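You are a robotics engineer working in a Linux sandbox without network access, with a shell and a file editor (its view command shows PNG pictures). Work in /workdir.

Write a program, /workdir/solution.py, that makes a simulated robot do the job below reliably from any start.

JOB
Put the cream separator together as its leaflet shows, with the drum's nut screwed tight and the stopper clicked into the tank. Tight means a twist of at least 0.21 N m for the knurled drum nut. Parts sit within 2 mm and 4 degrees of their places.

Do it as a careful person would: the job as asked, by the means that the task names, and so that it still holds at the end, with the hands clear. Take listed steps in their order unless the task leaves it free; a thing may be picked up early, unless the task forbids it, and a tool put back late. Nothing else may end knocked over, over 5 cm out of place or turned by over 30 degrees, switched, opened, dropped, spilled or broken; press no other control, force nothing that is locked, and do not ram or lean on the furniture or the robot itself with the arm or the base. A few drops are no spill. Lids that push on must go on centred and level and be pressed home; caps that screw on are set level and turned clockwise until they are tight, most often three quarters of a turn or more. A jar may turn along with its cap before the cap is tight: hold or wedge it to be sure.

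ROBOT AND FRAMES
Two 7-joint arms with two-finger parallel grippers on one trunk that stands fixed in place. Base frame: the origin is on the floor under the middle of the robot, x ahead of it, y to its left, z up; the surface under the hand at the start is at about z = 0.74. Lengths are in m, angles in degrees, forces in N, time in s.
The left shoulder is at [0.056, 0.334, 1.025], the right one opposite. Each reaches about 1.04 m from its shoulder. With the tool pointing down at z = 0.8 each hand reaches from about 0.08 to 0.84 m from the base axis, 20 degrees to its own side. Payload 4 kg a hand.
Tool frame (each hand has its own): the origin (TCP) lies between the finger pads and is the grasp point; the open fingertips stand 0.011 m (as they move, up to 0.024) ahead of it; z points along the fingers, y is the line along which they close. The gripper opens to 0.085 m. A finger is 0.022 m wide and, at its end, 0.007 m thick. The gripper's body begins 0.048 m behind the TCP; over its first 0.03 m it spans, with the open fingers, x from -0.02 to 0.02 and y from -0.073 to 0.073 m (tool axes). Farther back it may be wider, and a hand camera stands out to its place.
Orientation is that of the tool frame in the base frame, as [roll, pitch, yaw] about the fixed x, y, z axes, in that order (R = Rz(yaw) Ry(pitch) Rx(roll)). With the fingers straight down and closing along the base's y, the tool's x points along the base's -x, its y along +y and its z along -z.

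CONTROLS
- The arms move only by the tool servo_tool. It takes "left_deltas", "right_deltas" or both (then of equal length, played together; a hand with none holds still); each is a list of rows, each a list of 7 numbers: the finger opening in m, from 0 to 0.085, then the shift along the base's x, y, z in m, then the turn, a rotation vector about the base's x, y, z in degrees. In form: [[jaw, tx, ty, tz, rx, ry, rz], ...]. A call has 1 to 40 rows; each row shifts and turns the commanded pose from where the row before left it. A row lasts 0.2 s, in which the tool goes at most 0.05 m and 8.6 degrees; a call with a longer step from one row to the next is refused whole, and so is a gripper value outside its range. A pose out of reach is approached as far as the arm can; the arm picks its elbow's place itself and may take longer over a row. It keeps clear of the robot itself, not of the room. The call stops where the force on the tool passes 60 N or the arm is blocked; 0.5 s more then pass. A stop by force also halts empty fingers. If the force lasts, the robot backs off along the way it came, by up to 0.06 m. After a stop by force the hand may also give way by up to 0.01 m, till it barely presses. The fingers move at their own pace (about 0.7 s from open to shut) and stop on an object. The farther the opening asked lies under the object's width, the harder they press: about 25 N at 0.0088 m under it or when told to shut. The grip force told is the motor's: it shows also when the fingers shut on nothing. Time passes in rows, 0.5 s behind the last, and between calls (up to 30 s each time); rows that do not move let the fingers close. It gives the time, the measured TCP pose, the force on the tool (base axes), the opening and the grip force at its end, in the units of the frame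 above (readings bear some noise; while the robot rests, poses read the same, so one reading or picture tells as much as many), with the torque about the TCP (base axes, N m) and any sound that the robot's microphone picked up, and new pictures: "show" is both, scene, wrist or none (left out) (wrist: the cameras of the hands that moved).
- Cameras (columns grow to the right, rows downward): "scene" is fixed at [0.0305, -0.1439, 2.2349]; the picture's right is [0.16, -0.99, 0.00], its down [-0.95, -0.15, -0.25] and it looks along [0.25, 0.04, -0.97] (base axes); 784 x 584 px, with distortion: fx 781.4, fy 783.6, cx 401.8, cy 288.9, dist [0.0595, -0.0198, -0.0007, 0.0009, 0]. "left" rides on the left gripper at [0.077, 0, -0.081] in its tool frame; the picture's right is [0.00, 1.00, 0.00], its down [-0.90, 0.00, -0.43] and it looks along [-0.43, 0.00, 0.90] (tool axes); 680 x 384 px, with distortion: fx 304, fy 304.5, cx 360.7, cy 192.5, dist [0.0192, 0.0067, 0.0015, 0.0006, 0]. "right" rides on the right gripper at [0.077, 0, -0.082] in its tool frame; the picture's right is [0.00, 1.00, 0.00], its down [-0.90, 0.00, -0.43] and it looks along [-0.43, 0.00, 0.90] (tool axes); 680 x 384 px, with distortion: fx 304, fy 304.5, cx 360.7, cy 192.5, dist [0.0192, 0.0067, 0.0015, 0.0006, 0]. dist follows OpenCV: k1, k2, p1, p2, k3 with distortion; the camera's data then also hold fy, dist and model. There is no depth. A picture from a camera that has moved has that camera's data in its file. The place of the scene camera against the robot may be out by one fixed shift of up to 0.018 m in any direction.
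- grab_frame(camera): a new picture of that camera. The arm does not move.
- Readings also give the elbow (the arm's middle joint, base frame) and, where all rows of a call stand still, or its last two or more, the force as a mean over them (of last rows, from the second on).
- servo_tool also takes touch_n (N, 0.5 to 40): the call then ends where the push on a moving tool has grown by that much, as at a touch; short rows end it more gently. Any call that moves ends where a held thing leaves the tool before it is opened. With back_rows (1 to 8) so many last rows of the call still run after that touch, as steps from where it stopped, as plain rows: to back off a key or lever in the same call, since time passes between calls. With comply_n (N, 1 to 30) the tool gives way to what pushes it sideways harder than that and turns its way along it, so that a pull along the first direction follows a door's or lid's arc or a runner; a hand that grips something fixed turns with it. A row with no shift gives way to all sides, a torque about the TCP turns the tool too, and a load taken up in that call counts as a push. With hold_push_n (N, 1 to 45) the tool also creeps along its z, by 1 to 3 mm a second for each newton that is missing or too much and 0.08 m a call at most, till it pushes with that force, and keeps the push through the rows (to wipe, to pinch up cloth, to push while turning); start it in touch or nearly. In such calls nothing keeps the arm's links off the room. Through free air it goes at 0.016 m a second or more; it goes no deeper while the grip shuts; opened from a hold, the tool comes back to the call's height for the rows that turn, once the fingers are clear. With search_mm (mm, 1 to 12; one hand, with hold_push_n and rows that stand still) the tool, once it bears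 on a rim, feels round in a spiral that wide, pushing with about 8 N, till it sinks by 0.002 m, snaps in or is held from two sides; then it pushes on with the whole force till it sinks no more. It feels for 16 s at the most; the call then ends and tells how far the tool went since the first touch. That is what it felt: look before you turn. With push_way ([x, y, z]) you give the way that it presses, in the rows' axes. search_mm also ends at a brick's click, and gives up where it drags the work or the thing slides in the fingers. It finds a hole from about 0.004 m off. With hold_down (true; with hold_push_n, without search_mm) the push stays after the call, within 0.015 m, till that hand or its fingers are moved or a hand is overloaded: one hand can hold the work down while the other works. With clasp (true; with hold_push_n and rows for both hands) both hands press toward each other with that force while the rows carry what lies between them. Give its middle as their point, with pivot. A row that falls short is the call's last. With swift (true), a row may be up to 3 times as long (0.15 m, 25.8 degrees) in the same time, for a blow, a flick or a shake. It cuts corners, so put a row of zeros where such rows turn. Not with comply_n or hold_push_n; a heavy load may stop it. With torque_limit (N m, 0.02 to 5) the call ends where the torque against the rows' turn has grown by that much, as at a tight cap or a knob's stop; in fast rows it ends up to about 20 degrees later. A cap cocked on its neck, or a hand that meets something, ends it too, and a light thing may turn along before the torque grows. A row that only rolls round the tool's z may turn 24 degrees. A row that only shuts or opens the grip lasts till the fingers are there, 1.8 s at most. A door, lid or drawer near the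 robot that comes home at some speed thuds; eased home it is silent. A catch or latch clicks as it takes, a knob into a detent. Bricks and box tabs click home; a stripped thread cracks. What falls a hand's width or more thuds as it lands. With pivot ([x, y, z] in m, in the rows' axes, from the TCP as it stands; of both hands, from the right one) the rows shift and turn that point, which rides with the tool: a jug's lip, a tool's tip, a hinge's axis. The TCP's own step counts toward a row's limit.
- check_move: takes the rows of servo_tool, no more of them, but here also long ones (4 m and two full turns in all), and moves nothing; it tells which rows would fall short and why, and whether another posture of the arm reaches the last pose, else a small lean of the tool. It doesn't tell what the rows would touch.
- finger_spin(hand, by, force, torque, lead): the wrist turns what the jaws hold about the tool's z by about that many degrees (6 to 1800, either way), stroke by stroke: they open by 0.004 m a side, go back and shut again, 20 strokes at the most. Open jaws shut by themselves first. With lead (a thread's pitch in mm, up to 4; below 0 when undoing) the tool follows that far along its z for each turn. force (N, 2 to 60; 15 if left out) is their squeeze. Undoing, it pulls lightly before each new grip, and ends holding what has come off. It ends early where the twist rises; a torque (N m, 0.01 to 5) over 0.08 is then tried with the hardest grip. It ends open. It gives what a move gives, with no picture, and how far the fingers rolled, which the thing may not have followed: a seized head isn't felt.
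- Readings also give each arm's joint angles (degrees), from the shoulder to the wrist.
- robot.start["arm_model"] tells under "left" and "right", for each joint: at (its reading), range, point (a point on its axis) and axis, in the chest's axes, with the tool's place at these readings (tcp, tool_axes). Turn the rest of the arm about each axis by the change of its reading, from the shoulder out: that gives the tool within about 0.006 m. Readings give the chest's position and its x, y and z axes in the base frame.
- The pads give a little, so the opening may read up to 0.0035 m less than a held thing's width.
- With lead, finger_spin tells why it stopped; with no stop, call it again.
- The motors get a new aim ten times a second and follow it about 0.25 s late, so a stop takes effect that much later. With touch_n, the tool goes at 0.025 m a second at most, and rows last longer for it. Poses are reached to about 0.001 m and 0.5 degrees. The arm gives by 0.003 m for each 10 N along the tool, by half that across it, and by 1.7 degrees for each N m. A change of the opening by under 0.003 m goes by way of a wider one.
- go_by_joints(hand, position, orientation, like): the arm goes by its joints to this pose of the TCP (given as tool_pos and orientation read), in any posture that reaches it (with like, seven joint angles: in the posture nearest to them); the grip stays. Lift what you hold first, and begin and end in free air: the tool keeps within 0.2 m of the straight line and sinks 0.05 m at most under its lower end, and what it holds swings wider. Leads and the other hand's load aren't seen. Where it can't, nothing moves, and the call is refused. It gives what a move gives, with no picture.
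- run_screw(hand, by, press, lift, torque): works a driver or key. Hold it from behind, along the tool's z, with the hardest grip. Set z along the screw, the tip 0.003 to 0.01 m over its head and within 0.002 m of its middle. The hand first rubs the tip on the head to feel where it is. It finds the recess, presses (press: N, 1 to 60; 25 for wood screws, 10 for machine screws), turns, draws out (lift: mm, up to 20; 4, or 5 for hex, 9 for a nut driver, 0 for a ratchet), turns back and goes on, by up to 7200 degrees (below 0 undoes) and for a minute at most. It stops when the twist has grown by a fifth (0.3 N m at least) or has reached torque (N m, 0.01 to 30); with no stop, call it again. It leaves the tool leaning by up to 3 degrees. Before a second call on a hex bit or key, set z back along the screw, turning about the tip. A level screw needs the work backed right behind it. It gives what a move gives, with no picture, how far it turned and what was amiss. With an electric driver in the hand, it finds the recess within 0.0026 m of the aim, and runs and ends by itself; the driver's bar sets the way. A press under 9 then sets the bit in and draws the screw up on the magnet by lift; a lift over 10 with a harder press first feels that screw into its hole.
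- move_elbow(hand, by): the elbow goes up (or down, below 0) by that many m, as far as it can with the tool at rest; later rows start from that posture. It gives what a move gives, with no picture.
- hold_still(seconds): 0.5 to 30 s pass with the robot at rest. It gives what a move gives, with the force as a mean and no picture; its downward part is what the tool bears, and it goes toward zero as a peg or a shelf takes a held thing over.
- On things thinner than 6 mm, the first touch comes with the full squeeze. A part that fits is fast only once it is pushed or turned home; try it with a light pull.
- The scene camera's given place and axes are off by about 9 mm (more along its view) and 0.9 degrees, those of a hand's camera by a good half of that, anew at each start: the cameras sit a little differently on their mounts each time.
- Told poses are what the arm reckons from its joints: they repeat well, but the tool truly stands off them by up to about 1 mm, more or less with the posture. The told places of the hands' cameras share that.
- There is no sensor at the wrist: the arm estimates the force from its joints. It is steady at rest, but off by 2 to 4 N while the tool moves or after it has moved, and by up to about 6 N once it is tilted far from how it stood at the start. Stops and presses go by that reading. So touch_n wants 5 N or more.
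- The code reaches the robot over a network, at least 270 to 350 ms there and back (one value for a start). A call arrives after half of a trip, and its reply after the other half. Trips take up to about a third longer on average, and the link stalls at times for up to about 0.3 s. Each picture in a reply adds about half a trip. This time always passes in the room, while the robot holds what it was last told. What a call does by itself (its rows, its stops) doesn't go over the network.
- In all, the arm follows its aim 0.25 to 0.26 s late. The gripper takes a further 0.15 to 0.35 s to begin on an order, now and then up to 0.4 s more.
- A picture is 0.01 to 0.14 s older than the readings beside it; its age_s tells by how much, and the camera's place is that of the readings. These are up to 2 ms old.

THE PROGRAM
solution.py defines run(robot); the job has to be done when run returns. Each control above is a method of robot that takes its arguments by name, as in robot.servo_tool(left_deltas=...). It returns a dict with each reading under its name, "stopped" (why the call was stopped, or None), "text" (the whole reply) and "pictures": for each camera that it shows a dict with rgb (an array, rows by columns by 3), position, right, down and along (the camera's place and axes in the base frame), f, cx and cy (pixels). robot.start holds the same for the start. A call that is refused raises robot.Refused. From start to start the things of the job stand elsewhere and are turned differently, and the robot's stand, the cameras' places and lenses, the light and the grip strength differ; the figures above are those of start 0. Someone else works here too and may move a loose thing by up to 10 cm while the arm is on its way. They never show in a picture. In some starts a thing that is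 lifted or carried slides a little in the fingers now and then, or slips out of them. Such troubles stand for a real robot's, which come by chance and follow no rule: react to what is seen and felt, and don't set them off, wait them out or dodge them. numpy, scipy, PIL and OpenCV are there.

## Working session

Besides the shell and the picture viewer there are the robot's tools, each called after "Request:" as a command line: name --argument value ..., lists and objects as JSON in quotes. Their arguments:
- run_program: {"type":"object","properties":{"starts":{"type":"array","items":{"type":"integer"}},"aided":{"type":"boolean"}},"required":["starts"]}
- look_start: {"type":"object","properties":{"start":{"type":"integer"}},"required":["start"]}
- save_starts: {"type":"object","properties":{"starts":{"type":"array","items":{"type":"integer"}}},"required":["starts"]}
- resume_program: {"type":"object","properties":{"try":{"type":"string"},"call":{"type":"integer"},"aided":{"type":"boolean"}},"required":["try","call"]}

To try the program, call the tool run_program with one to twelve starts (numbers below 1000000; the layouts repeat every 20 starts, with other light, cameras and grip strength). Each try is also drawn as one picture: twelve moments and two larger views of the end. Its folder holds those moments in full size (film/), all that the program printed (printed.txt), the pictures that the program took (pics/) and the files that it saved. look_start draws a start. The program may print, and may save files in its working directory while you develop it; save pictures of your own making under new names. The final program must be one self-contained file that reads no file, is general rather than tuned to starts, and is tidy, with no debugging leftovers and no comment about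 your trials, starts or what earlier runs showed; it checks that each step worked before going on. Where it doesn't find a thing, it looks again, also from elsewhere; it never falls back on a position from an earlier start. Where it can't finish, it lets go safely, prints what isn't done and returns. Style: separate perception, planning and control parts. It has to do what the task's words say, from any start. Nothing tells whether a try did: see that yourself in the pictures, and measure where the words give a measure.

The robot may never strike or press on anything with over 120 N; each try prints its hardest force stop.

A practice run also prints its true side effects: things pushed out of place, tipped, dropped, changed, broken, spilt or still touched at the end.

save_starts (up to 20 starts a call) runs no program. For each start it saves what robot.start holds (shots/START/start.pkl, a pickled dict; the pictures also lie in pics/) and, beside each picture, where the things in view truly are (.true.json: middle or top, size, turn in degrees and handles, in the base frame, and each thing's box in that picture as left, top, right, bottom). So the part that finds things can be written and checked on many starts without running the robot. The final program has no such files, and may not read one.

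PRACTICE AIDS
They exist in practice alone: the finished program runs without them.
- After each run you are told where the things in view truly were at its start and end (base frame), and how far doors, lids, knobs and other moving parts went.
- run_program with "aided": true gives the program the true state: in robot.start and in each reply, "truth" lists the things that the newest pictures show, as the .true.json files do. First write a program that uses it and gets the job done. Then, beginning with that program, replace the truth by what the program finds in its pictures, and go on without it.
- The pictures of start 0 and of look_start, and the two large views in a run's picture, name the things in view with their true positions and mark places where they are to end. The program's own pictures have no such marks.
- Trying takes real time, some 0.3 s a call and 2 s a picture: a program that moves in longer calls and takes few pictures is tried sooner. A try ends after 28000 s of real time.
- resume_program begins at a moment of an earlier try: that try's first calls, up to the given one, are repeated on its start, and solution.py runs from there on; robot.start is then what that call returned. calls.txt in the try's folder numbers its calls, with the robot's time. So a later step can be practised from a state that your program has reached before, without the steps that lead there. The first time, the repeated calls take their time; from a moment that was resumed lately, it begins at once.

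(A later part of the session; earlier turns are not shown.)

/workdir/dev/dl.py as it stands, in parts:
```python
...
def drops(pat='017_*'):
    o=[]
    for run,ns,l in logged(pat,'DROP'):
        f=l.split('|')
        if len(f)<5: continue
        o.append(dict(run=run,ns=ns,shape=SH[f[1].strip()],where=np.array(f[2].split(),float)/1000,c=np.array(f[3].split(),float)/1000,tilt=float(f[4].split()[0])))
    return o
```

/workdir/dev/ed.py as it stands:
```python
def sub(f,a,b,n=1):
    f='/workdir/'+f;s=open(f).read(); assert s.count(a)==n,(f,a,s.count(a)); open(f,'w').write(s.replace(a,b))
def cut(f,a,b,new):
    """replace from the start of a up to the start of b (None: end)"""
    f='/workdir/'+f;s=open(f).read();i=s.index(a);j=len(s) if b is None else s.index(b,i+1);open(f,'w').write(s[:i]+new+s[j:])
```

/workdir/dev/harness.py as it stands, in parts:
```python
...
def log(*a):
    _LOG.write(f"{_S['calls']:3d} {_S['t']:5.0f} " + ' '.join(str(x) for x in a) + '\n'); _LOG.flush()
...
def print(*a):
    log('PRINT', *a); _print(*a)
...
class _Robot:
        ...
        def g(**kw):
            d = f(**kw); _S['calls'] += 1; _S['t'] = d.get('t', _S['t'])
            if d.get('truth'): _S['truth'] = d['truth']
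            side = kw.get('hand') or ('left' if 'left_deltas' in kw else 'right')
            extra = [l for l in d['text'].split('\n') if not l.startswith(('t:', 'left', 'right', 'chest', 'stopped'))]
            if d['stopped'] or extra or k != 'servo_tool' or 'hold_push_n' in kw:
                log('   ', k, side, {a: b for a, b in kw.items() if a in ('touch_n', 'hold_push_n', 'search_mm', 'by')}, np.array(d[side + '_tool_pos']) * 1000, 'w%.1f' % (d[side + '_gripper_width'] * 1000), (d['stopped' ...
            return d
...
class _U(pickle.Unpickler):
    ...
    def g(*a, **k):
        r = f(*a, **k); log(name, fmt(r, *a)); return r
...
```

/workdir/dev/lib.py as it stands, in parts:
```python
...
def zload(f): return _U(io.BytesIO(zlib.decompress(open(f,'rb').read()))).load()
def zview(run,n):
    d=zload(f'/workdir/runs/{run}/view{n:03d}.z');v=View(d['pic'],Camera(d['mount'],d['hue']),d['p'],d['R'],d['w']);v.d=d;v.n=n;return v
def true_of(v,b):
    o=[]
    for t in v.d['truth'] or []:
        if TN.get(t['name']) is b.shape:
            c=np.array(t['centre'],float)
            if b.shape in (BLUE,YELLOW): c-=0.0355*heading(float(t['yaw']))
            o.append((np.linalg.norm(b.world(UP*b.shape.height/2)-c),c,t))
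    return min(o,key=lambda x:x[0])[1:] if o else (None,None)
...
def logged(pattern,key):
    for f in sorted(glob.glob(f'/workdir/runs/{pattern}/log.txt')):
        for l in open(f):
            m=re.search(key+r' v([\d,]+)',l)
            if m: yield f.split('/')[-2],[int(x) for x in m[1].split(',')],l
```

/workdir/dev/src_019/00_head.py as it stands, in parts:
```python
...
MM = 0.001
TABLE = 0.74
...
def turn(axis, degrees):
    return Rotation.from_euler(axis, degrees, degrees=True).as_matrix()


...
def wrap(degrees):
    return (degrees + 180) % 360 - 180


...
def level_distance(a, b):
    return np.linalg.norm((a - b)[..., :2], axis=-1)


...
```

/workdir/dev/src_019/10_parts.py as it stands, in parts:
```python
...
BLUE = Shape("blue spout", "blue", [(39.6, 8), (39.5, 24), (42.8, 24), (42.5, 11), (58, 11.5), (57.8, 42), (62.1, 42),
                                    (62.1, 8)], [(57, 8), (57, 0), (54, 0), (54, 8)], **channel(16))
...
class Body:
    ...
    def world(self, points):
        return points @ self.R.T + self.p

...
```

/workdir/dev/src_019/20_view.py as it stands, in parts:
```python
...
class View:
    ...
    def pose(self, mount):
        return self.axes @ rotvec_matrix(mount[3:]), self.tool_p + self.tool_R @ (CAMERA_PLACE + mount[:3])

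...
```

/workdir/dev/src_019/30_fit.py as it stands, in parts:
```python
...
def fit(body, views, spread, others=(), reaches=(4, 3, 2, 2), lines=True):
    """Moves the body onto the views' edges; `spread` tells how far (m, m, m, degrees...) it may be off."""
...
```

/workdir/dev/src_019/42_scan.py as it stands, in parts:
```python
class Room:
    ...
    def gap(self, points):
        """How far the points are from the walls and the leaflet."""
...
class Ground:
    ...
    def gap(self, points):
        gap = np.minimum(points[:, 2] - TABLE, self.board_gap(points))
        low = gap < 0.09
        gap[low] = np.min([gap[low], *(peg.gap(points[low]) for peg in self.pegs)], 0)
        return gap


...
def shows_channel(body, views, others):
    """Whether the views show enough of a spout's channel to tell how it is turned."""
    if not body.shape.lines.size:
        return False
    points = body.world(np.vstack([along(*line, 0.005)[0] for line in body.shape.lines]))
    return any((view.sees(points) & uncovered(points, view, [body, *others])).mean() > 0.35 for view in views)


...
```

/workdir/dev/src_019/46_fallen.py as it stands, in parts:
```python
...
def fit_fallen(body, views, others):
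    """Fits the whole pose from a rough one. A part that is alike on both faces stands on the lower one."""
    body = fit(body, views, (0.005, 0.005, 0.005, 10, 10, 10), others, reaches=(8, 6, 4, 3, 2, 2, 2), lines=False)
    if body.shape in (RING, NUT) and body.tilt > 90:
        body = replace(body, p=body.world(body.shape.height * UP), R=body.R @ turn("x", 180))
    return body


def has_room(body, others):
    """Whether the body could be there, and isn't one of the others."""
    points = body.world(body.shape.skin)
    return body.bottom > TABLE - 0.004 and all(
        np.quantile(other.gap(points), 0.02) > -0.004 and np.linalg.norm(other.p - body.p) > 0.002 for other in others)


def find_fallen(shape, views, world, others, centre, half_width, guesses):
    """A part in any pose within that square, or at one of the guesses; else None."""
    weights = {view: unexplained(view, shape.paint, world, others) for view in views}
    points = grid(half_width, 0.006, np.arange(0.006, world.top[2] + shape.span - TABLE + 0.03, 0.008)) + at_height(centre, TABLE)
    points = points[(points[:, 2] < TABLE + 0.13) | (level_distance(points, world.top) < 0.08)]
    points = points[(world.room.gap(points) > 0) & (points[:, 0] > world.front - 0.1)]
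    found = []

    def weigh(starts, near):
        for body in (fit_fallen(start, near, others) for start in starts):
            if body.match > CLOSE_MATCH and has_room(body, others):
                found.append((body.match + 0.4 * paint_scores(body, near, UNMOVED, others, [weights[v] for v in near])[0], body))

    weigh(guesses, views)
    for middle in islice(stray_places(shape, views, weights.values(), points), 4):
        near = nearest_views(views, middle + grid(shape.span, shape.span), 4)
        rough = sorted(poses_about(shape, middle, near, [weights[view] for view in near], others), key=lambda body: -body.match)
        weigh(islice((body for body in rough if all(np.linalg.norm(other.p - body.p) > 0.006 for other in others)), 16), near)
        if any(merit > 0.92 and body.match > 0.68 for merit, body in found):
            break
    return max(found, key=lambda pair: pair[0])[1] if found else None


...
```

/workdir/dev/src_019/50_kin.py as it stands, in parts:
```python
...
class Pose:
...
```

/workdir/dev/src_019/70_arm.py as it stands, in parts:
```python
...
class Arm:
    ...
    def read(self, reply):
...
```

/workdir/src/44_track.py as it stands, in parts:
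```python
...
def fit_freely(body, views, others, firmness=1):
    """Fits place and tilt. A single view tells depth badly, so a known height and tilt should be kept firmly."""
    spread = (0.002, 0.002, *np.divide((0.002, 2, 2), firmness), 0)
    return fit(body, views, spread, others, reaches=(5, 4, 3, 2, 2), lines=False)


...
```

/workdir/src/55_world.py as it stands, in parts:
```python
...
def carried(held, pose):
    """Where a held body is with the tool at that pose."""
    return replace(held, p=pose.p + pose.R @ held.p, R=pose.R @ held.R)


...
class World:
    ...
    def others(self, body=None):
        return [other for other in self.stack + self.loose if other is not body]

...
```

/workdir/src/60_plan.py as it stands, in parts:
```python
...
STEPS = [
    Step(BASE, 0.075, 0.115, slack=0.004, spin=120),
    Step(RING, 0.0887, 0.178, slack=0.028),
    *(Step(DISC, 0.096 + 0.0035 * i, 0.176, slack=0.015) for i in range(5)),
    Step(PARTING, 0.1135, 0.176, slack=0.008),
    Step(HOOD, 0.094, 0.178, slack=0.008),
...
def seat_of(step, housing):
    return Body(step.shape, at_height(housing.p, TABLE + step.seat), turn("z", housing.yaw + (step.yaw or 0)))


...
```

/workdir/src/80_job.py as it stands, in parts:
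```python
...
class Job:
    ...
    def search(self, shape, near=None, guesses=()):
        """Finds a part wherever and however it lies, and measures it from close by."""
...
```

```bash
cd /workdir; grep -h "find_set_down.*sealing ring" runs/01[689]_*/log.txt runs/021_*/log.txt | cut -c1-170 | sed -e 's/  */ /g'; cat dev/sv.py; cat dev/dl.py
```

```text
 49 165 find_set_down v24 sealing ring [535.2 9.7 830.5] tilt1.1 yaw-44.9 m0.69 err[ 1.2 -0.3 1.6] ttilt0 d[-0.1 0.2 1.8] ok
223 746 find_set_down v81 sealing ring [483.7 -40.1 831.1] tilt1.5 yaw-45.2 m0.75 err[-0.3 0.9 2.2] ttilt0 d[ 0.3 -0.5 2.4] ok
 46 160 find_set_down v24 sealing ring [484. -41. 830.5] tilt1.3 yaw-45.1 m0.77 err[-0.1 -0. 1.6] ttilt0 d[ 0.4 -0.7 1.8] ok
 43 158 find_set_down v24 sealing ring [484.3 -41.9 829.9] tilt1.9 yaw-45.3 m0.79 err[ 0.3 -1.9 1. ] ttilt0 d[-0.2 -0.7 1.2] ok
 48 164 find_set_down v24 sealing ring [633.4 10.5 830.8] tilt1.6 yaw-30.1 m0.73 err[-0.7 -0.6 1.9] ttilt0 d[-0. 0.7 2.1] ok
 53 169 find_set_down v24 sealing ring [533.9 -88.8 831. ] tilt1.4 yaw-30.1 m0.73 err[-0.1 1.1 2.1] ttilt0 d[0.1 0. 2.3] ok
 47 163 find_set_down v25 sealing ring [635.6 11.8 831.7] tilt1.1 yaw-30.1 m0.72 err[0.6 0.8 0.8] ttilt3 d[1.1 0. 3. ] ok
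 50 169 find_set_down v25 sealing ring [633.7 -39.6 830.5] tilt0.7 yaw-30.2 m0.75 err[-0.3 0.4 1.6] ttilt0 d[0. 0.3 1.8] ok
 46 164 find_set_down v25 sealing ring [634.2 9.4 830.7] tilt0.8 yaw-30.0 m0.76 err[ 1.2 -0.6 1.8] ttilt0 d[-1.2 -0.1 2. ] ok
 50 182 find_set_down v24 sealing ring [483.1 10.5 831.7] tilt1.5 yaw-45.1 m0.75 err[-0.9 0.5 2.8] ttilt0 d[-0.6 -0.2 3. ] ok
 50 169 find_set_down v24 sealing ring [533.4 9.2 832.7] tilt0.5 yaw-45.2 m0.78 err[-0.6 -0.8 3.8] ttilt0 d[-0.8 -0.6 4. ] BAD
 52 174 find_set_down v24,25,26 sealing ring [535.2 9.4 829.3] tilt2.4 yaw-45.2 m0.79 err[ 1.1 -0.7 0.4] ttilt0 d[ 0.9 -0.4 0.6] ok
 46 160 find_set_down v24 sealing ring [484.9 11.8 828.5] tilt5.7 yaw-45.1 m0.75 err[ 0.9 1.6 -0.4] ttilt0 d[ 1.2 0.8 -0.2] BAD
 48 165 find_set_down v24,25,26 sealing ring [483.9 11.3 831.6] tilt1.6 yaw-45.2 m0.76 err[-0.2 1.3 2.7] ttilt0 d[0.1 0.3 2.9] ok
 49 165 find_set_down v25 sealing ring [585.2 10.6 829.5] tilt4.7 yaw-30.2 m0.77 err[ 1.3 -0.5 0.6] ttilt0 d[1.1 0.8 0.8] BAD
 51 170 find_set_down v25,26,27 sealing ring [585.1 9.9 831.1] tilt1.8 yaw-30.2 m0.79 err[ 1.2 -1.1 2.2] ttilt0 d[1. 0.1 2.4] ok
 48 166 find_set_down v24 sealing ring [484. 11.7 828.5] tilt5.3 yaw-44.8 m0.76 err[ 0.1 1.5 -0.4] ttilt0 d[ 0.8 0.8 -0.2] BAD
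 50 172 find_set_down v24,25,26 sealing ring [484.2 10.7 830.9] tilt3.3 yaw-44.9 m0.78 err[0.3 0.6 2. ] ttilt0 d[ 1. -0.2 2.2] BAD
 50 182 find_set_down v25 sealing ring [533.9 9.1 832.6] tilt0.1 yaw-45.3 m0.79 err[-1.1 -0.9 3.7] ttilt0 d[ 0.3 -1. 3.9] BAD
 52 187 find_set_down v25,26,27 sealing ring [534.8 10.1 829.5] tilt4.3 yaw-45.2 m0.81 err[-0.2 -0. 0.6] ttilt0 d[1.2 0.1 0.8] BAD
 89 270 find_set_down v38 sealing ring [481.9 -40.3 828.6] tilt0.3 yaw-45.1 m0.80 err[-1. -0.3 0. ] ttilt0 d[-2.1 -0.1 -0.1] ok
 86 266 find_set_down v39 sealing ring [534.7 -90.7 828.7] tilt0.2 yaw-29.9 m0.74 err[ 0.7 -0.7 0.2] ttilt0 d[ 0.7 -1. 0. ] ok
 83 257 find_set_down v38 sealing ring [482.9 -40.6 828.7] tilt0.0 yaw-45.4 m0.67 err[-1.1 -0.6 0.1] ttilt0 d[-0.2 -0.5 -0. ] ok
 86 262 find_set_down v39 sealing ring [533.2 11. 830.2] tilt5.6 yaw-45.1 m0.76 err[ 0. 1.9 -1.4] ttilt4 d[-1.2 0.9 1.5] BAD
 89 271 find_set_down v39,40,41 sealing ring [533.3 9.5 833.3] tilt2.5 yaw-45.1 m0.74 err[0.2 0.5 1.7] ttilt4 d[-1.1 -0.6 4.6] BAD
 47 168 find_set_down v28 sealing ring [485.8 -39. 829.2] tilt5.2 yaw-45.2 m0.78 d[1.6 0.1 0.5] BAD
 49 174 find_set_down v28,29,30 sealing ring [485.6 -39.2 829.5] tilt4.7 yaw-45.2 m0.79 d[ 1.4 -0.1 0.8] BAD
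 45 164 find_set_down v28 sealing ring [633.7 9. 831.4] tilt0.6 yaw-30.0 m0.76 d[-0.2 -1.3 2.7] ok
 49 170 find_set_down v28 sealing ring [534.6 -90.2 830.2] tilt5.2 yaw-29.9 m0.79 d[ 0.9 -0.4 1.5] BAD
 51 175 find_set_down v28,29,30 sealing ring [534.6 -90.5 829. ] tilt0.2 yaw-30.0 m0.76 d[ 1. -0.7 0.3] ok
 47 169 find_set_down v29 sealing ring [634.6 11.3 828.6] tilt5.1 yaw-30.1 m0.76 d[ 0.8 1. -0.1] BAD
 49 174 find_set_down v29,30,31 sealing ring [634.6 10.9 828.8] tilt0.4 yaw-30.2 m0.72 d[0.8 0.5 0.1] ok
 45 167 find_set_down v28 sealing ring [483.7 -40.7 830.2] tilt1.0 yaw-45.0 m0.80 d[ 0.3 -0.9 1.5] ok
 54 175 find_set_down v28 sealing ring [584.7 11.7 828.7] tilt0.7 yaw-45.1 m0.76 d[1.1 1.1 0. ] ok
 52 165 find_set_down v29 sealing ring [533.3 11.4 828.8] tilt1.7 yaw-45.0 m0.78 d[-0.3 0.9 0.1] ok
 49 174 find_set_down v29 sealing ring [584.8 -40.3 829. ] tilt0.2 yaw-29.9 m0.75 d[-0.2 0.1 0.3] ok
# sv.py run n n n ... : sheet of views
import os
exec(open('/workdir/dev/lib.py').read())
V=[zview(sys.argv[1],int(n)) for n in sys.argv[2:]]
sheet([draw(v,scale=float(os.environ.get('S',.75)),mask=False) for v in V],int(os.environ.get('C',2)),labels=[v.n for v in V])
exec(open('/workdir/dev/lib.py').read())
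def drops(pat='017_*'):
    o=[]
    for run,ns,l in logged(pat,'DROP'):
        f=l.split('|')
        if len(f)<5: continue
        o.append(dict(run=run,ns=ns,shape=SH[f[1].strip()],where=np.array(f[2].split(),float)/1000,c=np.array(f[3].split(),float)/1000,tilt=float(f[4].split()[0])))
    return o
```

```bash
cd /workdir; grep -l "find_set_down.*sealing ring.*ttilt[34]" runs/01[689]_*/log.txt; grep -A14 "find_set_down v39 sealing ring" runs/019_start86/log.txt | cut -c1-170 | sed -e 's/  */ /g'; python - <<'E'
exec(open('/workdir/dev/lib.py').read())
import os
for run in [f.split('/')[-2] for f in glob.glob('/workdir/runs/01[69]_*/log.txt') if re.search('find_set_down.*sealing ring.*ttilt[34]',open(f).read())]:
    o=[];last=None
    for f in sorted(glob.glob(f'/workdir/runs/{run}/view*.z'))[20:]:
        d=zload(f)
        for t in d['truth'] or []:
            if 'ring' in t['name']:
                k=(tuple(t['centre']),t['tilt'])
                if k!=last: o.append((f[-5:-2],d['part'] and d['part'].shape.name,k))
                last=k
    print(run,*o,sep='\n  ')
E
python - <<'E'
exec(open('/workdir/dev/dl.py').read())
import collections
D=collections.defaultdict(list)
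for d in drops(): D[d['shape'].name].append('%.0f>%.0f/%.0f°'%((d['where'][2]-.74)*1000,level_distance(d['where'],d['c'])*1000,d['tilt']))
for k,v in D.items(): print(k,*v)
E
```

```text
runs/016_start43/log.txt
runs/019_start86/log.txt
 86 262 find_set_down v39 sealing ring [533.2 11. 830.2] tilt5.6 yaw-45.1 m0.76 err[ 0. 1.9 -1.4] ttilt4 d[-1.2 0.9 1.5] BAD
 87 265 go_by_joints left {} [534.5 8.9 915.6] w85.1 
 89 271 find_set_down v39,40,41 sealing ring [533.3 9.5 833.3] tilt2.5 yaw-45.1 m0.74 err[0.2 0.5 1.7] ttilt4 d[-1.1 -0.6 4.6] BAD
 89 271 PRINT sealing ring: it isn't seen in its place; trying again
 92 281 find_fallen v42,43,44 sealing ring [534.5 8.4 829.4] tilt5.0 yaw-0.5 m0.73 err[ 1.4 -0.8 -2.2] ttilt4 cpu65
 95 296 measure v45,46,47 sealing ring [533.6 8.8 831.8] tilt0.1 yaw-0.0 m0.73 err[ 0.6 -0.2 0.3] ttilt4 bot831.7497222368238
 95 296 === STEP 2 cone disc cpu66
 95 296 choose cone disc left cost1.1 lean10 yaw225>180 to[534.1 10. 836. ] tt0
 96 300 go_by_joints left {} [523.7 15.7 978. ] w85.1 
 97 303 refind v48 cone disc [356. 373.2 764.5] tilt0.0 yaw-0.0 m0.84 err[-0. 0.2 1. ] ttilt0 d[-0.4 0.4 0. ]
102 313 jaw 48 w56.6 [357.2 374.4 778.3] f [ 0.4 -1.9 0.3]
102 313 INJECT cone disc
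105 317 jaw 48 w47.5 [357.2 374.3 838.3] f [-1.1 0.2 -1.1]
105 317 LOST w47.5 [357.2 374.3 838.3] chest axes: [[1.0, 0.0, 0.0], [0.0, 1.0, 0.0], [0.0, 0.0, 1.0]]
105 317 PRINT cone disc: it has slipped out of the fingers; trying again
016_start43
  ('021', 'drum base', ((0.631, 0.405, 0.761), 0))
  ('023', 'sealing ring', ((0.632, 0.011, 0.916), 2))
  ('024', 'sealing ring', ((0.634, 0.011, 0.92), 0))
  ('025', 'sealing ring', ((0.635, 0.011, 0.833), 3))
  ('028', 'cone disc', ((0.635, 0.01, 0.831), 0))
  ('037', 'cone disc', ((0.635, 0.011, 0.831), 0))
  ('049', 'drum nut', ((0.634, 0.01, 0.831), 0))
019_start86
  ('021', 'drum base', ((0.543, 0.41, 0.761), 0))
  ('030', 'sealing ring', ((0.542, 0.409, 0.761), 0))
  ('037', 'sealing ring', ((0.535, 0.01, 0.92), 5))
  ('038', 'sealing ring', ((0.534, 0.008, 0.922), 2))
  ('039', 'sealing ring', ((0.533, 0.009, 0.834), 4))
  ('057', 'cone disc', ((0.534, 0.01, 0.831), 0))
  ('117', 'drum hood', ((0.534, 0.009, 0.831), 0))
sealing ring 133>4/18° 174>92/138° 128>20/23° 133>15/29° 117>30/19° 108>6/0° 149>39/70° 158>36/10°
cone disc 101>27/32° 126>5/49° 119>27/32° 106>41/0° 170>119/157° 113>18/0° 111>24/32° 153>227/33° 97>32/32° 110>6/0° 151>4/0° 106>21/0° 134>13/0° 139>24/0° 151>49/0° 130>66/180° 99>40/37° 125>26/14° 109>10/61° 126>13/61° 113>9/17° 102>36/0°
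parting disc 131>14/120° 124>16/15° 169>5/0° 104>29/36° 169>93/120°
blue spout 170>83/69° 150>321/0° 67>40/0° 126>44/0°
yellow spout 164>98/90° 90>38/0° 194>94/29° 152>99/0° 119>58/0°
float chamber 124>12/24° 112>24/0° 76>3/0° 144>31/2° 73>14/0° 151>38/12°
float 111>102/136° 97>16/0° 212>20/0° 94>23/0° 161>17/0° 187>114/136°
milk tank 92>15/0° 82>19/0° 104>13/27° 209>116/17°
stopper 140>104/93° 89>105/93° 169>117/93° 127>1/0° 270>168/93° 103>16/0° 89>11/0°
drum base 109>10/0° 109>10/9° 174>107/112°
drum nut 158>13/180° 97>30/0°
drum hood 90>20/0° 180>49/122° 112>22/0°
```

```bash
cd /workdir; sed -n '/STEP 10/,/STEP 11/p' runs/021_start107/log.txt | cut -c1-170 | sed -e 's/  */ /g' -e 's/stopped in row \([0-9]*\) ([a-z]* hand): the force on the tool changed.*/T\1/' | grep -v go_by; sed -n '/^def aim_channel/,/^def refind/p' src/42_scan.py src/44_track.py; grep -n "^def \|^class \|^[A-Z_, ]* = " src/40_find.py src/42_scan.py
```

```text
171 676 === STEP 10 blue spout cpu72
171 676 choose float right cost0.2 lean-0 yaw75>75 to[584.6 -40. 912. ] tt0
171 676 choose stopper right cost1.1 lean25 yaw15>60 to[584.6 -40. 948. ] tt0
171 676 choose blue spout right cost1.0 lean0 yaw54>-90 to[584.6 -40. 828. ] tt0
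172 688 refind v70 blue spout [ 436.6 -164.1 740.1] tilt0.0 yaw-81.0 m0.84 d[-0.1 0.8 0.2]
177 697 jaw 0 w4.0 [ 485.1 -199.2 790.9] f [0.1 1.8 0.4]
178 700 find_held v71 blue spout [ 436.3 -164.6 801.1] tilt0.1 yaw-83.6 m0.61 dhand[-0.2 -0.4 0.2] w4.0
179 709 find_held v72 blue spout [584.6 -39.7 948.7] tilt0.1 yaw134.9 m0.61 dhand[0.3 0.3 0.1] w4.0
180 711 find_held v73 blue spout [583.8 -39.7 918.7] tilt0.1 yaw135.0 m0.61 dhand[-0.1 -0.1 0.1] w4.0
182 721 servo_tool right {'touch_n': 6} [524.9 -42.7 878.9] w4.0 T34
182 721 lower True from [-0. 0. 89.] to [ 0.5 -0.4 0.7] q3 -18
183 722 jaw 20 w20.0 [524.9 -42.7 878.8] f [ 1.2 -0.6 0.5]
184 724 find_set_down v74 blue spout [584.8 -39.3 828.1] tilt0.1 yaw137.5 m0.77 d[0.6 0.2 0.1] BAD
187 734 find_set_down v74,75,76 blue spout [584.5 -39.2 828.5] tilt0.1 yaw137.5 m0.81 d[0.3 0.4 0.5] BAD
187 734 PRINT blue spout: it isn't seen in its place; trying again
191 749 find_fallen v77,78,79 blue spout [584.4 -36.2 828.7] tilt8.5 yaw-85.1 m0.66 cpu114
195 790 measure v80,81,82 blue spout [584.4 -38.7 827. ] tilt6.4 yaw136.7 m0.65 bot820.6171022119743
195 790 choose blue spout right cost0.2 lean3 yaw182>180 to[584.6 -40. 828. ] tt0
196 794 refind v83 blue spout [582.3 -36.9 827. ] tilt6.4 yaw136.6 m0.48 d[-2.1 1.8 0. ]
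202 804 jaw 0 w4.0 [ 586.9 -101.3 870.8] f [ 0.7 -1.4 1.6]
203 807 find_held v84 blue spout [584.6 -38.3 895.5] tilt5.7 yaw136.6 m0.65 dhand[ 1.4 1.1 -7.9] w4.0
204 809 find_held v85 blue spout [584.3 -39.5 948.1] tilt0.8 yaw135.2 m0.70 dhand[ 0.1 -0.4 0.4] w4.0
205 812 find_held v86 blue spout [584.6 -39.8 917. ] tilt0.1 yaw135.0 m0.68 dhand[-0.1 0.1 -0. ] w4.0
206 820 servo_tool right {'touch_n': 6} [584.9 -98.3 870.7] w4.0 T34
206 820 lower True from [ 0.4 -0.3 89. ] to [-0.2 0.4 0. ] q3 44
207 822 jaw 20 w19.6 [584.8 -99.8 870.7] f [-0.1 0.2 1.1]
208 824 find_set_down v87 blue spout [584.3 -39.5 828.1] tilt0.3 yaw135.5 m0.72 d[0. 0. 0.1] ok
208 824 === STEP 11 yellow spout cpu119
def aim_channel(spout, views, others):
    """Turns a spout to where the views show its channel."""
    floor = np.array(list(product(np.linspace(0.075, 0.125, 6), (-0.005, 0.005), [0.012])))
    yaws = np.arange(0, 360, 2.0)
    points = np.array([spout.p + floor @ (spout.R @ turn("z", yaw)).T for yaw in yaws]).reshape(-1, 3)
    hits, count = np.zeros(len(points)), np.full(len(points), 0.5)
    for view in views:
        seen = view.sees(points) & uncovered(points, view, [spout, *others])
        hits, count = hits + (seen & view.shows(spout.shape.paint, points)), count + seen
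    for other in others:
        hits[level_distance(points, other.p) < other.shape.radius] = 0
    scores = hits.reshape(len(yaws), -1).sum(1) / count.reshape(len(yaws), -1).sum(1)
    scores = sum(np.roll(scores, k) for k in range(-2, 3))
    return replace(spout, R=spout.R @ turn("z", yaws[scores.argmax()]))


def shows_channel(body, views, others):
    """Whether the views show enough of a spout's channel to tell how it is turned."""
    if not body.shape.lines.size:
        return False
    points = body.world(np.vstack([along(*line, 0.005)[0] for line in body.shape.lines]))
    return any((view.sees(points) & uncovered(points, view, [body, *others])).mean() > 0.35 for view in views)


def trim_channel(body, views, others):
    """Turns a spout onto the edges of its channel; these lie so close that the fit needs many starts."""
    if not shows_channel(body, views, others):
        return body
    turned = (replace(body, R=body.R @ turn("z", yaw)) for yaw in np.arange(-9, 9.1, 1.5))
    return max((fit(start, views, (0.0005, 0.0005, 0.0003, 0, 0, 1), others, reaches=(2, 1.5)) for start in turned),
               key=lambda spout: spout.match)


def settle(body, views, others):
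    """The body fitted closely; one that fits badly may lean on the board's edge."""
    views = nearest_views(views, body.skin)
    best = fit(body, views, (0.004, 0.004, 0, 0, 0, 0), others, lines=False)
    if body.shape.lines.size:
        return trim_channel(aim_channel(best, views, others), views, others)
    if body.shape in (BASE, HOOD) and len(views) > 1:
        middle = at_height(body.p, (TABLE + BOARD) / 2)
        leaning = [best_shift(Body(body.shape, middle, rotvec_matrix(np.radians(9) * heading(way))), views,
                              grid(0.014, 0.002), others) for way in np.arange(0, 360, 30.0)]
        leaning = fit(max(leaning, key=lambda b: b.match), views, (0.004, 0.004, 0.003, 4, 4, 0), others)
        if leaning.tilt > 2.5 and leaning.match > best.match:
            return leaning
    return best


def find(shape, views, tiles, others, count):
    """Up to `count` bodies of that shape that stand in the tiles."""
    rough = scan(shape, views, tiles, np.array(RESTS.get(shape, [TABLE])), others)
    found = [settle(body, views, others) for body in rough[:count + 3] if body.match > 0.25]
    if shape is PARTING:
        found = [body for body in found if body.match > 0.85 * settle(Body(DISC, body.p), views, others).match]
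    return sorted((body for body in found if body.match > GOOD_MATCH), key=lambda body: -body.match)[:count]


def refind(body, views, others):
src/40_find.py:6:TILE = 0.06
src/40_find.py:9:def learn_table(view):
src/40_find.py:20:def paint_scores(body, views, shifts, others=(), weights=None):
src/40_find.py:30:def calibrate(views, housing):
src/40_find.py:57:def aim_lugs(housing, views):
src/40_find.py:64:def spot_housing(views):
src/42_scan.py:3:class Room:
src/42_scan.py:5:    CELL = 0.005
src/42_scan.py:6:    LEAFLET_WIDTH, LEAFLET_HEIGHT, LEAFLET_DEPTH, LEAFLET_SLOPE = 0.42, 0.27, 0.2, 60
src/42_scan.py:63:BOARD, RAILS, PEGS = TABLE + 0.0095, TABLE + 0.0195, TABLE + 0.0245
src/42_scan.py:66:class Ground:
src/42_scan.py:68:    PEG_PLACES = np.array(list(product((-0.1, -0.01), (-0.095, 0, 0.095), [0])))
src/42_scan.py:69:    BOXES = np.array([[(-145, -145, -10), (145, 145, 0)], *([(x - 3, 53, 0), (x + 3, 137, 10)] for x in (70, 110))]) * MM
src/42_scan.py:96:RESTS = {BASE: (BOARD, TABLE), HOOD: (BOARD, TABLE), RING: (RAILS,), DISC: (PEGS,), PARTING: (PEGS,)}
src/42_scan.py:97:GOOD_MATCH, FAIR_MATCH, CLOSE_MATCH = 0.58, 0.5, 0.42
src/42_scan.py:100:def nearest_views(views, points, count=6):
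src/42_scan.py:108:def scan(shape, views, tiles, heights, others):
src/42_scan.py:126:def aim_channel(spout, views, others):
src/42_scan.py:142:def shows_channel(body, views, others):
src/42_scan.py:150:def trim_channel(body, views, others):
src/42_scan.py:159:def settle(body, views, others):
src/42_scan.py:175:def find(shape, views, tiles, others, count):
```

```bash
cd /workdir; cat src/40_find.py src/42_scan.py
```

```text
# ----------------------------------------------------------------------------------------------
# Perception: finding things
# ----------------------------------------------------------------------------------------------

TILE = 0.06


def learn_table(view):
    """Takes the camera's hue of the table from the brown that the view shows on it."""
    points = grid(0.25, 0.01) + [0.5, 0, TABLE]
    hue = view.hue.reshape(-1, 2)[view.spots(points[view.sees(points)])]
    for reach in (0.15, 0.08):
        near = np.linalg.norm(hue - view.camera.table_hue, axis=1) < reach
        if near.sum() > 50:
            view.camera.table_hue = np.median(hue[near], 0)
    view.update()


def paint_scores(body, views, shifts, others=(), weights=None):
    """For each shift of the body, the share of its surface that shows its paint, or the mean of the pixels' weights."""
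    total, count, points = np.zeros(len(shifts)), np.full(len(shifts), 20.0), body.skin
    for view, weight in zip(views, weights or [view.paint[body.shape.paint] for view in views]):
        spots = view.spots(points[uncovered(points, view, [body, *others])], shifts)
        total += weight.take(spots).sum(1)
        count += view.free.take(spots).sum(1)
    return total / count


def calibrate(views, housing):
    """Sets the mount of the views' camera so that they agree on the housing, which is returned."""
    camera = views[0].camera
    showing = [view for view in views if view.sees(housing.skin).mean() > 0.6]
    spread = np.r_[0.02, 0.02, np.full(3, 6 * MM), np.radians(np.full(3, 0.6))]
    for half_width in (0.03, 0.008, 0.002):
        sightings = []
        for view in showing:
            alone = best_shift(housing, [view], grid(half_width, half_width / 14, half_width * np.linspace(-0.7, 0.7, 9)))
            alone = fit(alone, [view], (0.005, 0.005, 0.005, 0, 0, 0), reaches=(2, 2), lines=False)
            if alone.match > 0.25:
                sightings += sight(alone, [view], 1.5, lines=False)
        if len(sightings) < 3:
            return None
        weights = np.concatenate([s.weights for s in sightings])
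        for scale in (30, 8, 2, 0.7):
            def errors(step):
                moved = replace(housing, p=housing.p + np.r_[step[:2], 0])
                return np.concatenate([s.errors(moved, camera.mount + step[2:]) for s in sightings])

            step = robust_step(errors, weights, -np.r_[0, 0, camera.mount], spread, scale)
            housing, camera.mount = replace(housing, p=housing.p + np.r_[step[:2], 0]), camera.mount + step[2:]
        for view in views:
            view.update()
    return fit(housing, showing, (0.002, 0.002, 0, 0, 0, 0), reaches=(2,), lines=False)


def aim_lugs(housing, views):
    """Turns the housing to where the views show its two lugs, the front one toward the robot."""
    views = nearest_views(views, housing.skin)
    turned = [fit(replace(housing, R=turn("z", yaw)), views, (0, 0, 0, 0, 0, 4), reaches=(4, 2)) for yaw in range(-60, 61, 5)]
    return fit(max(turned, key=lambda body: body.match), views, (0, 0, 0, 0, 0, 2))


def spot_housing(views):
    """A first, rough place of the housing from any one of the views, or None."""
    best = None
    for view, centre in product(views, grid(0.36, 3 * TILE) + [0.55, 0, TABLE]):
        body, shifts = Body(HOUSING, centre), grid(1.5 * TILE, 0.01)
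        blue = shifts[paint_scores(body, [view], shifts) > 0.45]
        if len(blue):
            shifts = np.unique(np.round((blue[:, None] + grid(0.0025, 0.0025, (-0.008, 0, 0.008))) / 0.0025).reshape(-1, 3), axis=0)
            found = best_shift(body, [view], shifts * 0.0025)
            best = found if best is None or found.match > best.match else best
    return best and Body(HOUSING, at_height(best.p, TABLE), match=best.match)



class Room:
    """The bare table, the walls at its back and right, and the leaflet, as the views show them."""
    CELL = 0.005
    LEAFLET_WIDTH, LEAFLET_HEIGHT, LEAFLET_DEPTH, LEAFLET_SLOPE = 0.42, 0.27, 0.2, 60

    def __init__(self, views):
        cells = grid(0.65, self.CELL) + [0.65, 0, TABLE]
        count = round(np.sqrt(len(cells)))
        votes = sum(view.shows("wood", cells).astype(int) for view in views)
        self.corner, self.map = cells[0], (votes > 1).reshape(count, count)
        x, y = cells[::count, 0], cells[:count, 1]
        self.right = y[np.argmax(self.map[(x > 0.42) & (x < 0.9)].mean(0) > 0.15)]
        self.back = x[::-1][np.argmax(self.map[::-1, (y > self.right) & (y < self.right + 0.3)].mean(1) > 0.15)]
        self.leaflet_p, self.leaflet_R = self.find_leaflet()

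    @property
    def leaflet_face(self):
        slant = turn("y", 90 - self.LEAFLET_SLOPE)
        half, length = self.LEAFLET_WIDTH / 2 + 0.01, self.LEAFLET_HEIGHT / slant[2, 2]
        return self.leaflet_p + box_corners((-0.01, -half, 0), (0, half, length)) @ (self.leaflet_R @ slant).T

    def bare(self, points):
        index = np.clip(np.round((points - self.corner) / self.CELL).astype(int), 0, len(self.map) - 1)
        return self.map[index[..., 0], index[..., 1]]

    def free(self, bodies):
        """Counts the table under and just behind these bodies as bare."""
        cells = grid(0.65, self.CELL) + [0.65, 0, TABLE + 0.015]
        for body in bodies:
            covered = (level_distance(cells, body.p) < body.shape.radius + 0.02) | (body.gap(cells) < 0.02)
            self.map |= covered.reshape(self.map.shape)

    def find_leaflet(self):
        """The middle and axes of its foot: a covered strip with bare table before it and at its ends."""
        half = self.LEAFLET_WIDTH / 2
        inside = np.array(list(product((0.008, 0.05, 0.1), np.linspace(0.008 - half, half - 0.008, 15), [0])))
        outside = np.array([*product([-0.008], np.linspace(-half, half, 30), [0]),
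                            *product((0.0, 0.01, 0.02, 0.03), (-half - 0.02, half + 0.02), [0])])
        feet = grid(0.25, self.CELL) + [self.back - 0.27, 0.15, TABLE]
        turns = [turn("z", yaw) for yaw in range(-30, 31, 3)]
        scores = np.array([self.bare(feet[:, None] + outside @ R.T).mean(1) - self.bare(feet[:, None] + inside @ R.T).mean(1)
                           for R in turns])
        which, where = np.unravel_index(scores.argmax(), scores.shape)
        return feet[where], turns[which]

    def gap(self, points):
        """How far the points are from the walls and the leaflet."""
        deep, aside, high = np.moveaxis((points - self.leaflet_p) @ self.leaflet_R, -1, 0)
        slope = np.radians(self.LEAFLET_SLOPE)
        out = np.array([high * np.cos(slope) - deep * np.sin(slope), deep - self.LEAFLET_DEPTH,
                        np.abs(aside) - self.LEAFLET_WIDTH / 2, high - self.LEAFLET_HEIGHT])
        leaflet = np.hypot(np.maximum(out[[0, 1, 3]].max(0), 0), np.maximum(out[2], 0)) + np.minimum(out.max(0), 0)
        return np.minimum(leaflet, np.minimum(points[..., 1] - self.right, self.back - points[..., 0]))

    def tiles(self, centre=(0.6, 0), half_width=0.6):
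        """Middles of the squares around the centre where a part may stand."""
        tiles = grid(half_width, TILE) + at_height(centre, TABLE)
        return tiles[(self.gap(tiles) > -TILE / 2) & (tiles[:, 0] > 0.22) & (tiles[:, 1] < 0.62)]


BOARD, RAILS, PEGS = TABLE + 0.0095, TABLE + 0.0195, TABLE + 0.0245


class Ground:
    """The table top and the drying board, whose place the discs on its pegs give away."""
    PEG_PLACES = np.array(list(product((-0.1, -0.01), (-0.095, 0, 0.095), [0])))
    BOXES = np.array([[(-145, -145, -10), (145, 145, 0)], *([(x - 3, 53, 0), (x + 3, 137, 10)] for x in (70, 110))]) * MM

    def __init__(self, discs):
        places = np.array([at_height(disc.p, BOARD) for disc in discs])

        def misfit(board):
            apart = level_distance(places[:, None], board[0] + self.PEG_PLACES @ board[1].T)
            return np.minimum(apart.min(1), 0.01).sum()

        turns = [turn("z", yaw) for yaw in np.arange(-40, 40, 0.5)]
        self.p, self.R = min(((p - R @ peg, R) for p, R, peg in product(places, turns, self.PEG_PLACES)), key=misfit)
        self.pegs = [Body(PEG, self.p + self.R @ place) for place in self.PEG_PLACES]

    def board_gap(self, points):
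        return np.min([box_gap((points - self.p) @ self.R, *box) for box in self.BOXES], 0)

    def level(self, points):
        """The height of the table or the board under the points."""
        return np.where(box_gap((points * [1, 1, 0] + BOARD * UP - self.p) @ self.R, *self.BOXES[0]) < 1e-6, BOARD, TABLE)

    def gap(self, points):
        gap = np.minimum(points[:, 2] - TABLE, self.board_gap(points))
        low = gap < 0.09
        gap[low] = np.min([gap[low], *(peg.gap(points[low]) for peg in self.pegs)], 0)
        return gap


RESTS = {BASE: (BOARD, TABLE), HOOD: (BOARD, TABLE), RING: (RAILS,), DISC: (PEGS,), PARTING: (PEGS,)}
GOOD_MATCH, FAIR_MATCH, CLOSE_MATCH = 0.58, 0.5, 0.42


def nearest_views(views, points, count=6):
    """The views that show the points best."""
    shares = [view.sees(points).mean() for view in views]
    ranked = sorted((np.linalg.norm(view.eye - points.mean(0)) / share, i)
                    for i, (view, share) in enumerate(zip(views, shares)) if share > 0)
    return [views[i] for _, i in ranked[:count]]


def scan(shape, views, tiles, heights, others):
    """Places in the tiles where the views show the shape's paint and edges, the likeliest first."""
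    found, middle = [], np.mean(heights)
    for tile in tiles:
        body, shifts = Body(shape, at_height(tile, middle)), grid(TILE / 2, 0.005)
        apart = [max(shape.radius, o.shape.radius) + 0.5 * min(shape.radius, o.shape.radius) for o in others]
        shifts = shifts[(level_distance(tile + shifts[:, None], np.array([o.p for o in others])) > apart).all(1)]
        around = tile + grid(TILE / 2 + shape.radius, 0.004, (body.skin[:, 2].mean() - TABLE,))
        near = nearest_views(views, tile + grid(TILE / 2, TILE / 2, (shape.height,)), 5)
        if len(shifts) and sum(view.shows(shape.paint, around).sum() > 15 for view in near) > len(near) / 2:
            shifts = shifts[paint_scores(body, near, shifts, others) > 0.48]
            if len(shifts):
                shifts = (shifts[:, None] + grid(0.0017, 0.0017, heights - middle)).reshape(-1, 3)
                found.append(best_shift(body, near, shifts, others))
    found.sort(key=lambda body: -body.match)
    return [body for i, body in enumerate(found) if all(level_distance(body.p, b.p) > shape.radius for b in found[:i])]


def aim_channel(spout, views, others):
    """Turns a spout to where the views show its channel."""
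    floor = np.array(list(product(np.linspace(0.075, 0.125, 6), (-0.005, 0.005), [0.012])))
    yaws = np.arange(0, 360, 2.0)
    points = np.array([spout.p + floor @ (spout.R @ turn("z", yaw)).T for yaw in yaws]).reshape(-1, 3)
    hits, count = np.zeros(len(points)), np.full(len(points), 0.5)
    for view in views:
        seen = view.sees(points) & uncovered(points, view, [spout, *others])
        hits, count = hits + (seen & view.shows(spout.shape.paint, points)), count + seen
    for other in others:
        hits[level_distance(points, other.p) < other.shape.radius] = 0
    scores = hits.reshape(len(yaws), -1).sum(1) / count.reshape(len(yaws), -1).sum(1)
    scores = sum(np.roll(scores, k) for k in range(-2, 3))
    return replace(spout, R=spout.R @ turn("z", yaws[scores.argmax()]))


def shows_channel(body, views, others):
    """Whether the views show enough of a spout's channel to tell how it is turned."""
    if not body.shape.lines.size:
        return False
    points = body.world(np.vstack([along(*line, 0.005)[0] for line in body.shape.lines]))
    return any((view.sees(points) & uncovered(points, view, [body, *others])).mean() > 0.35 for view in views)


def trim_channel(body, views, others):
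    """Turns a spout onto the edges of its channel; these lie so close that the fit needs many starts."""
    if not shows_channel(body, views, others):
        return body
    turned = (replace(body, R=body.R @ turn("z", yaw)) for yaw in np.arange(-9, 9.1, 1.5))
    return max((fit(start, views, (0.0005, 0.0005, 0.0003, 0, 0, 1), others, reaches=(2, 1.5)) for start in turned),
               key=lambda spout: spout.match)


def settle(body, views, others):
    """The body fitted closely; one that fits badly may lean on the board's edge."""
    views = nearest_views(views, body.skin)
    best = fit(body, views, (0.004, 0.004, 0, 0, 0, 0), others, lines=False)
    if body.shape.lines.size:
        return trim_channel(aim_channel(best, views, others), views, others)
    if body.shape in (BASE, HOOD) and len(views) > 1:
        middle = at_height(body.p, (TABLE + BOARD) / 2)
        leaning = [best_shift(Body(body.shape, middle, rotvec_matrix(np.radians(9) * heading(way))), views,
                              grid(0.014, 0.002), others) for way in np.arange(0, 360, 30.0)]
        leaning = fit(max(leaning, key=lambda b: b.match), views, (0.004, 0.004, 0.003, 4, 4, 0), others)
        if leaning.tilt > 2.5 and leaning.match > best.match:
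            return leaning
    return best


def find(shape, views, tiles, others, count):
    """Up to `count` bodies of that shape that stand in the tiles."""
    rough = scan(shape, views, tiles, np.array(RESTS.get(shape, [TABLE])), others)
    found = [settle(body, views, others) for body in rough[:count + 3] if body.match > 0.25]
    if shape is PARTING:
        found = [body for body in found if body.match > 0.85 * settle(Body(DISC, body.p), views, others).match]
    return sorted((body for body in found if body.match > GOOD_MATCH), key=lambda body: -body.match)[:count]
```

```bash
cd /workdir; export OMP_NUM_THREADS=1 OPENBLAS_NUM_THREADS=1; python - <<'E'
import re,glob,collections,numpy as np
D=collections.defaultdict(list)
for f in sorted(glob.glob('runs/01[89]_*/log.txt')):
    for l in open(f):
        m=re.search(r'(refind|find_held|find_set_down|measure) v[\d,]+ (blue|yellow).*yerr(-?[\d.]+)',l)
        if m: D[m[1],m[2]].append(float(m[3]))
for k,v in sorted(D.items()): print(k,sorted(v))
E
python - <<'E'
exec(open('/workdir/dev/lib.py').read())
job=zload('/workdir/runs/021_start107/state10.z')[0];w=job.world
for ns in ((77,78,79),(80,81,82)):
    V=[zview('021_start107',n) for n in ns];d=V[0].d;others=d['stack']+[b for b in d['loose'] if b.shape is not BLUE]
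    seat=seat_of(STEPS[10],w.stack[0]);b=fit_fallen(seat,V,others);print(b.p*1000,b.tilt,b.match,has_room(b,others),[(o.shape.name,round(np.quantile(o.gap(b.world(b.shape.skin)),.02)*1000,1),round(np.linalg.norm(o.p-b.p)*1000,1)) for o in others[:11]])
E
```

```text
('find_held', 'blue') [-0.3, -0.2, -0.2, -0.1, 0.0, 0.0, -0.0, 0.1, 0.1, 0.3, 0.9]
('find_held', 'yellow') [-1.5, -1.1, -1.0, -0.7, -0.7, -0.5, -0.4, -0.3, -0.1, -0.1, 0.0, 0.1, 1.1, 2.8, 2.8]
('find_set_down', 'blue') [-0.3, -0.3, -0.3, -0.2, -0.1, -0.1, 0.2, 0.5, 0.5, 0.5, 0.5]
('find_set_down', 'yellow') [-1.2, -0.8, -0.7, -0.5, -0.4, -0.3, -0.2, -0.2, -0.2, -0.1, 0.0, 0.2, 0.2, 0.2, 0.3, 0.3, 0.6]
('measure', 'blue') [-0.4, -0.3, -0.2, 0.3, 0.4]
('measure', 'yellow') [-0.8, -0.3, -0.2, 0.4, 0.5]
('refind', 'blue') [-0.6, -0.4, -0.3, -0.2, -0.2, -0.1, -0.1, -0.1, 0.0, -0.0, 0.2, 0.2, 0.2, 0.3, 0.5, 0.9]
('refind', 'yellow') [-0.7, -0.6, -0.3, -0.2, -0.1, -0.1, -0.1, 0.0, 0.1, 0.2, 0.2, 0.2, 0.2, 0.2, 0.4, 0.4, 0.4, 0.7]
[584.8 -38.8 828.1] 0.40405203638350295 0.8665121166774339 False [('housing', np.float64(0.6), np.float64(88.1)), ('drum base', np.float64(8.5), np.float64(13.2)), ('sealing ring', np.float64(6.3), np.float64(1.3)), ('cone disc', np.float64(10.8), np.float64(8.0)), ('cone disc', np.float64(10.2), np.float64(11.4)), ('cone disc', np.float64(10.4), np.float64(14.9)), ('cone disc', np.float64(10.6), np.float64(18.4)), ('cone disc', np.float64(10.8), np.float64(21.9)), ('parting disc', np.float64(12.1), np.float64(25.4)), ('drum hood', np.float64(2.0), np.float64(6.0)), ('drum nut', np.float64(48.0), np.float64(62.9))]
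[584.7 -39.4 827.9] 0.3257928046821559 0.8556234910802355 False [('housing', np.float64(0.7), np.float64(88.0)), ('drum base', np.float64(8.4), np.float64(13.0)), ('sealing ring', np.float64(6.4), np.float64(0.9)), ('cone disc', np.float64(10.7), np.float64(8.1)), ('cone disc', np.float64(10.6), np.float64(11.6)), ('cone disc', np.float64(10.5), np.float64(15.1)), ('cone disc', np.float64(10.6), np.float64(18.6)), ('cone disc', np.float64(11.1), np.float64(22.1)), ('parting disc', np.float64(11.9), np.float64(25.6)), ('drum hood', np.float64(2.4), np.float64(6.1)), ('drum nut', np.float64(48.1), np.float64(63.1))]
```

```bash
cd /workdir; export OMP_NUM_THREADS=1 OPENBLAS_NUM_THREADS=1; python - <<'E'
exec(open('dev/ed.py').read())
cut('src/46_fallen.py','def has_room','def find_fallen','''def mistaken(body, others, reach):
    """Whether one of the others looks like the body and is that close to its pose."""
    return any(other.shape.paint == body.shape.paint and abs(other.shape.radius - body.shape.radius) < MM
               and np.linalg.norm(other.p - body.p) < reach for other in others)


def has_room(body, others):
    """Whether the body could be there, and isn't one of the others."""
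    points = body.world(body.shape.skin)
    free = all(np.quantile(other.gap(points), 0.02) > -0.004 for other in others)
    return free and body.bottom > TABLE - 0.004 and not mistaken(body, others, 0.002)


''')
sub('src/46_fallen.py','if all(np.linalg.norm(other.p - body.p) > 0.006 for other in others)), 16)','if not mistaken(body, others, 0.006)), 16)')
E
cat > dev/t41.py <<'E'
exec(open('/workdir/dev/lib.py').read())
prev=None
for run,ns,l in list(logged('01[89]_*','find_held'))+[x for x in logged('021_start107','find_held')]:
    first=prev!=(run,ns[0]-1);prev=(run,ns[0])
    if 'spout' not in l or not first: continue
    v=zview(run,ns[0]);pose=Pose(v.tool_p,v.tool_R);b=carried(v.d['held'],pose);c,t=true_of(v,b);ty=t['yaw'] if t else b.yaw
    near=fit_freely(b,[v],(),4)
    F=[fit(replace(near,R=near.R@turn('z',y)),[v],(0.0005,0.0005,0.0003,0,0,1),(),reaches=(2,1.5)) for y in np.arange(-9,9.1,1.5)]
    F.sort(key=lambda f:-f.match);u=[]
    for f in F:
        if all(abs(wrap(f.yaw-g.yaw))>.7 for g in u): u.append(f)
    print(run[-5:],b.shape.name[:4],shows_channel(near,[v],()),'exp %.1f'%wrap(b.yaw-ty),*['%.1f:%.3f'%(wrap(f.yaw-ty),f.match) for f in u[:3]])
E
python dev/t41.py
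```

```text
art68 blue True exp -0.5 -0.3:0.733 -1.9:0.632 1.2:0.600
art68 yell False exp -1.1 -8.6:0.692 7.9:0.689 -5.6:0.686
art69 blue True exp -0.0 0.0:0.687 -1.7:0.622 1.5:0.595
art69 yell False exp 1.1 -0.4:0.523 -6.4:0.516 2.6:0.516
art69 yell True exp -0.8 -0.7:0.677 -2.2:0.626 0.8:0.618
art70 blue False exp 0.0 -0.8:0.664 1.4:0.663 9.0:0.656
art70 yell False exp -0.1 0.2:0.708 2.7:0.694 -4.6:0.693
art71 blue False exp -0.2 -3.2:0.720 7.3:0.717 -4.7:0.714
art71 yell True exp -0.1 0.1:0.735 1.0:0.677 -1.8:0.669
art72 blue True exp 0.4 0.3:0.759 6.4:0.688 5.1:0.681
art72 yell False exp 0.0 1.5:0.742 -4.5:0.733 -9.0:0.732
art73 blue False exp -0.2 0.1:0.744 7.3:0.734 -1.6:0.733
art73 yell False exp 2.8 -3.2:0.618 10.3:0.613 -4.7:0.610
art73 yell False exp -0.5 -0.2:0.665 0.8:0.651 7.0:0.627
art74 blue False exp 0.1 3.1:0.713 1.6:0.712 9.1:0.711
art74 yell True exp 1.1 -1.5:0.710 0.3:0.709 -3.4:0.682
art81 blue True exp 0.2 0.1:0.735 -1.4:0.681 1.6:0.675
art81 yell False exp -0.3 -0.5:0.659 -4.9:0.651 -6.3:0.649
art81 yell True exp -0.1 -0.4:0.701 1.2:0.619 9.0:0.617
art83 blue False exp 0.9 0.6:0.745 -5.1:0.730 6.9:0.730
art83 yell True exp -0.1 -0.1:0.695 -1.6:0.632 1.3:0.628
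art85 blue False exp -0.0 0.0:0.714 1.5:0.700 6.0:0.700
art85 yell False exp -0.7 -2.2:0.710 -5.2:0.702 -6.7:0.701
art87 blue False exp -0.1 -0.1:0.714 5.9:0.708 7.4:0.701
art87 yell False exp -1.0 -0.5:0.694 -2.3:0.692 1.8:0.672
rt107 blue True exp 0.0 -2.8:0.613 -1.8:0.603 -9.0:0.593
rt107 blue False exp 0.0 -9.0:0.245 6.0:0.243 -7.5:0.241
rt107 yell False exp 0.0 0.1:0.697 -8.9:0.644 -7.6:0.638
```

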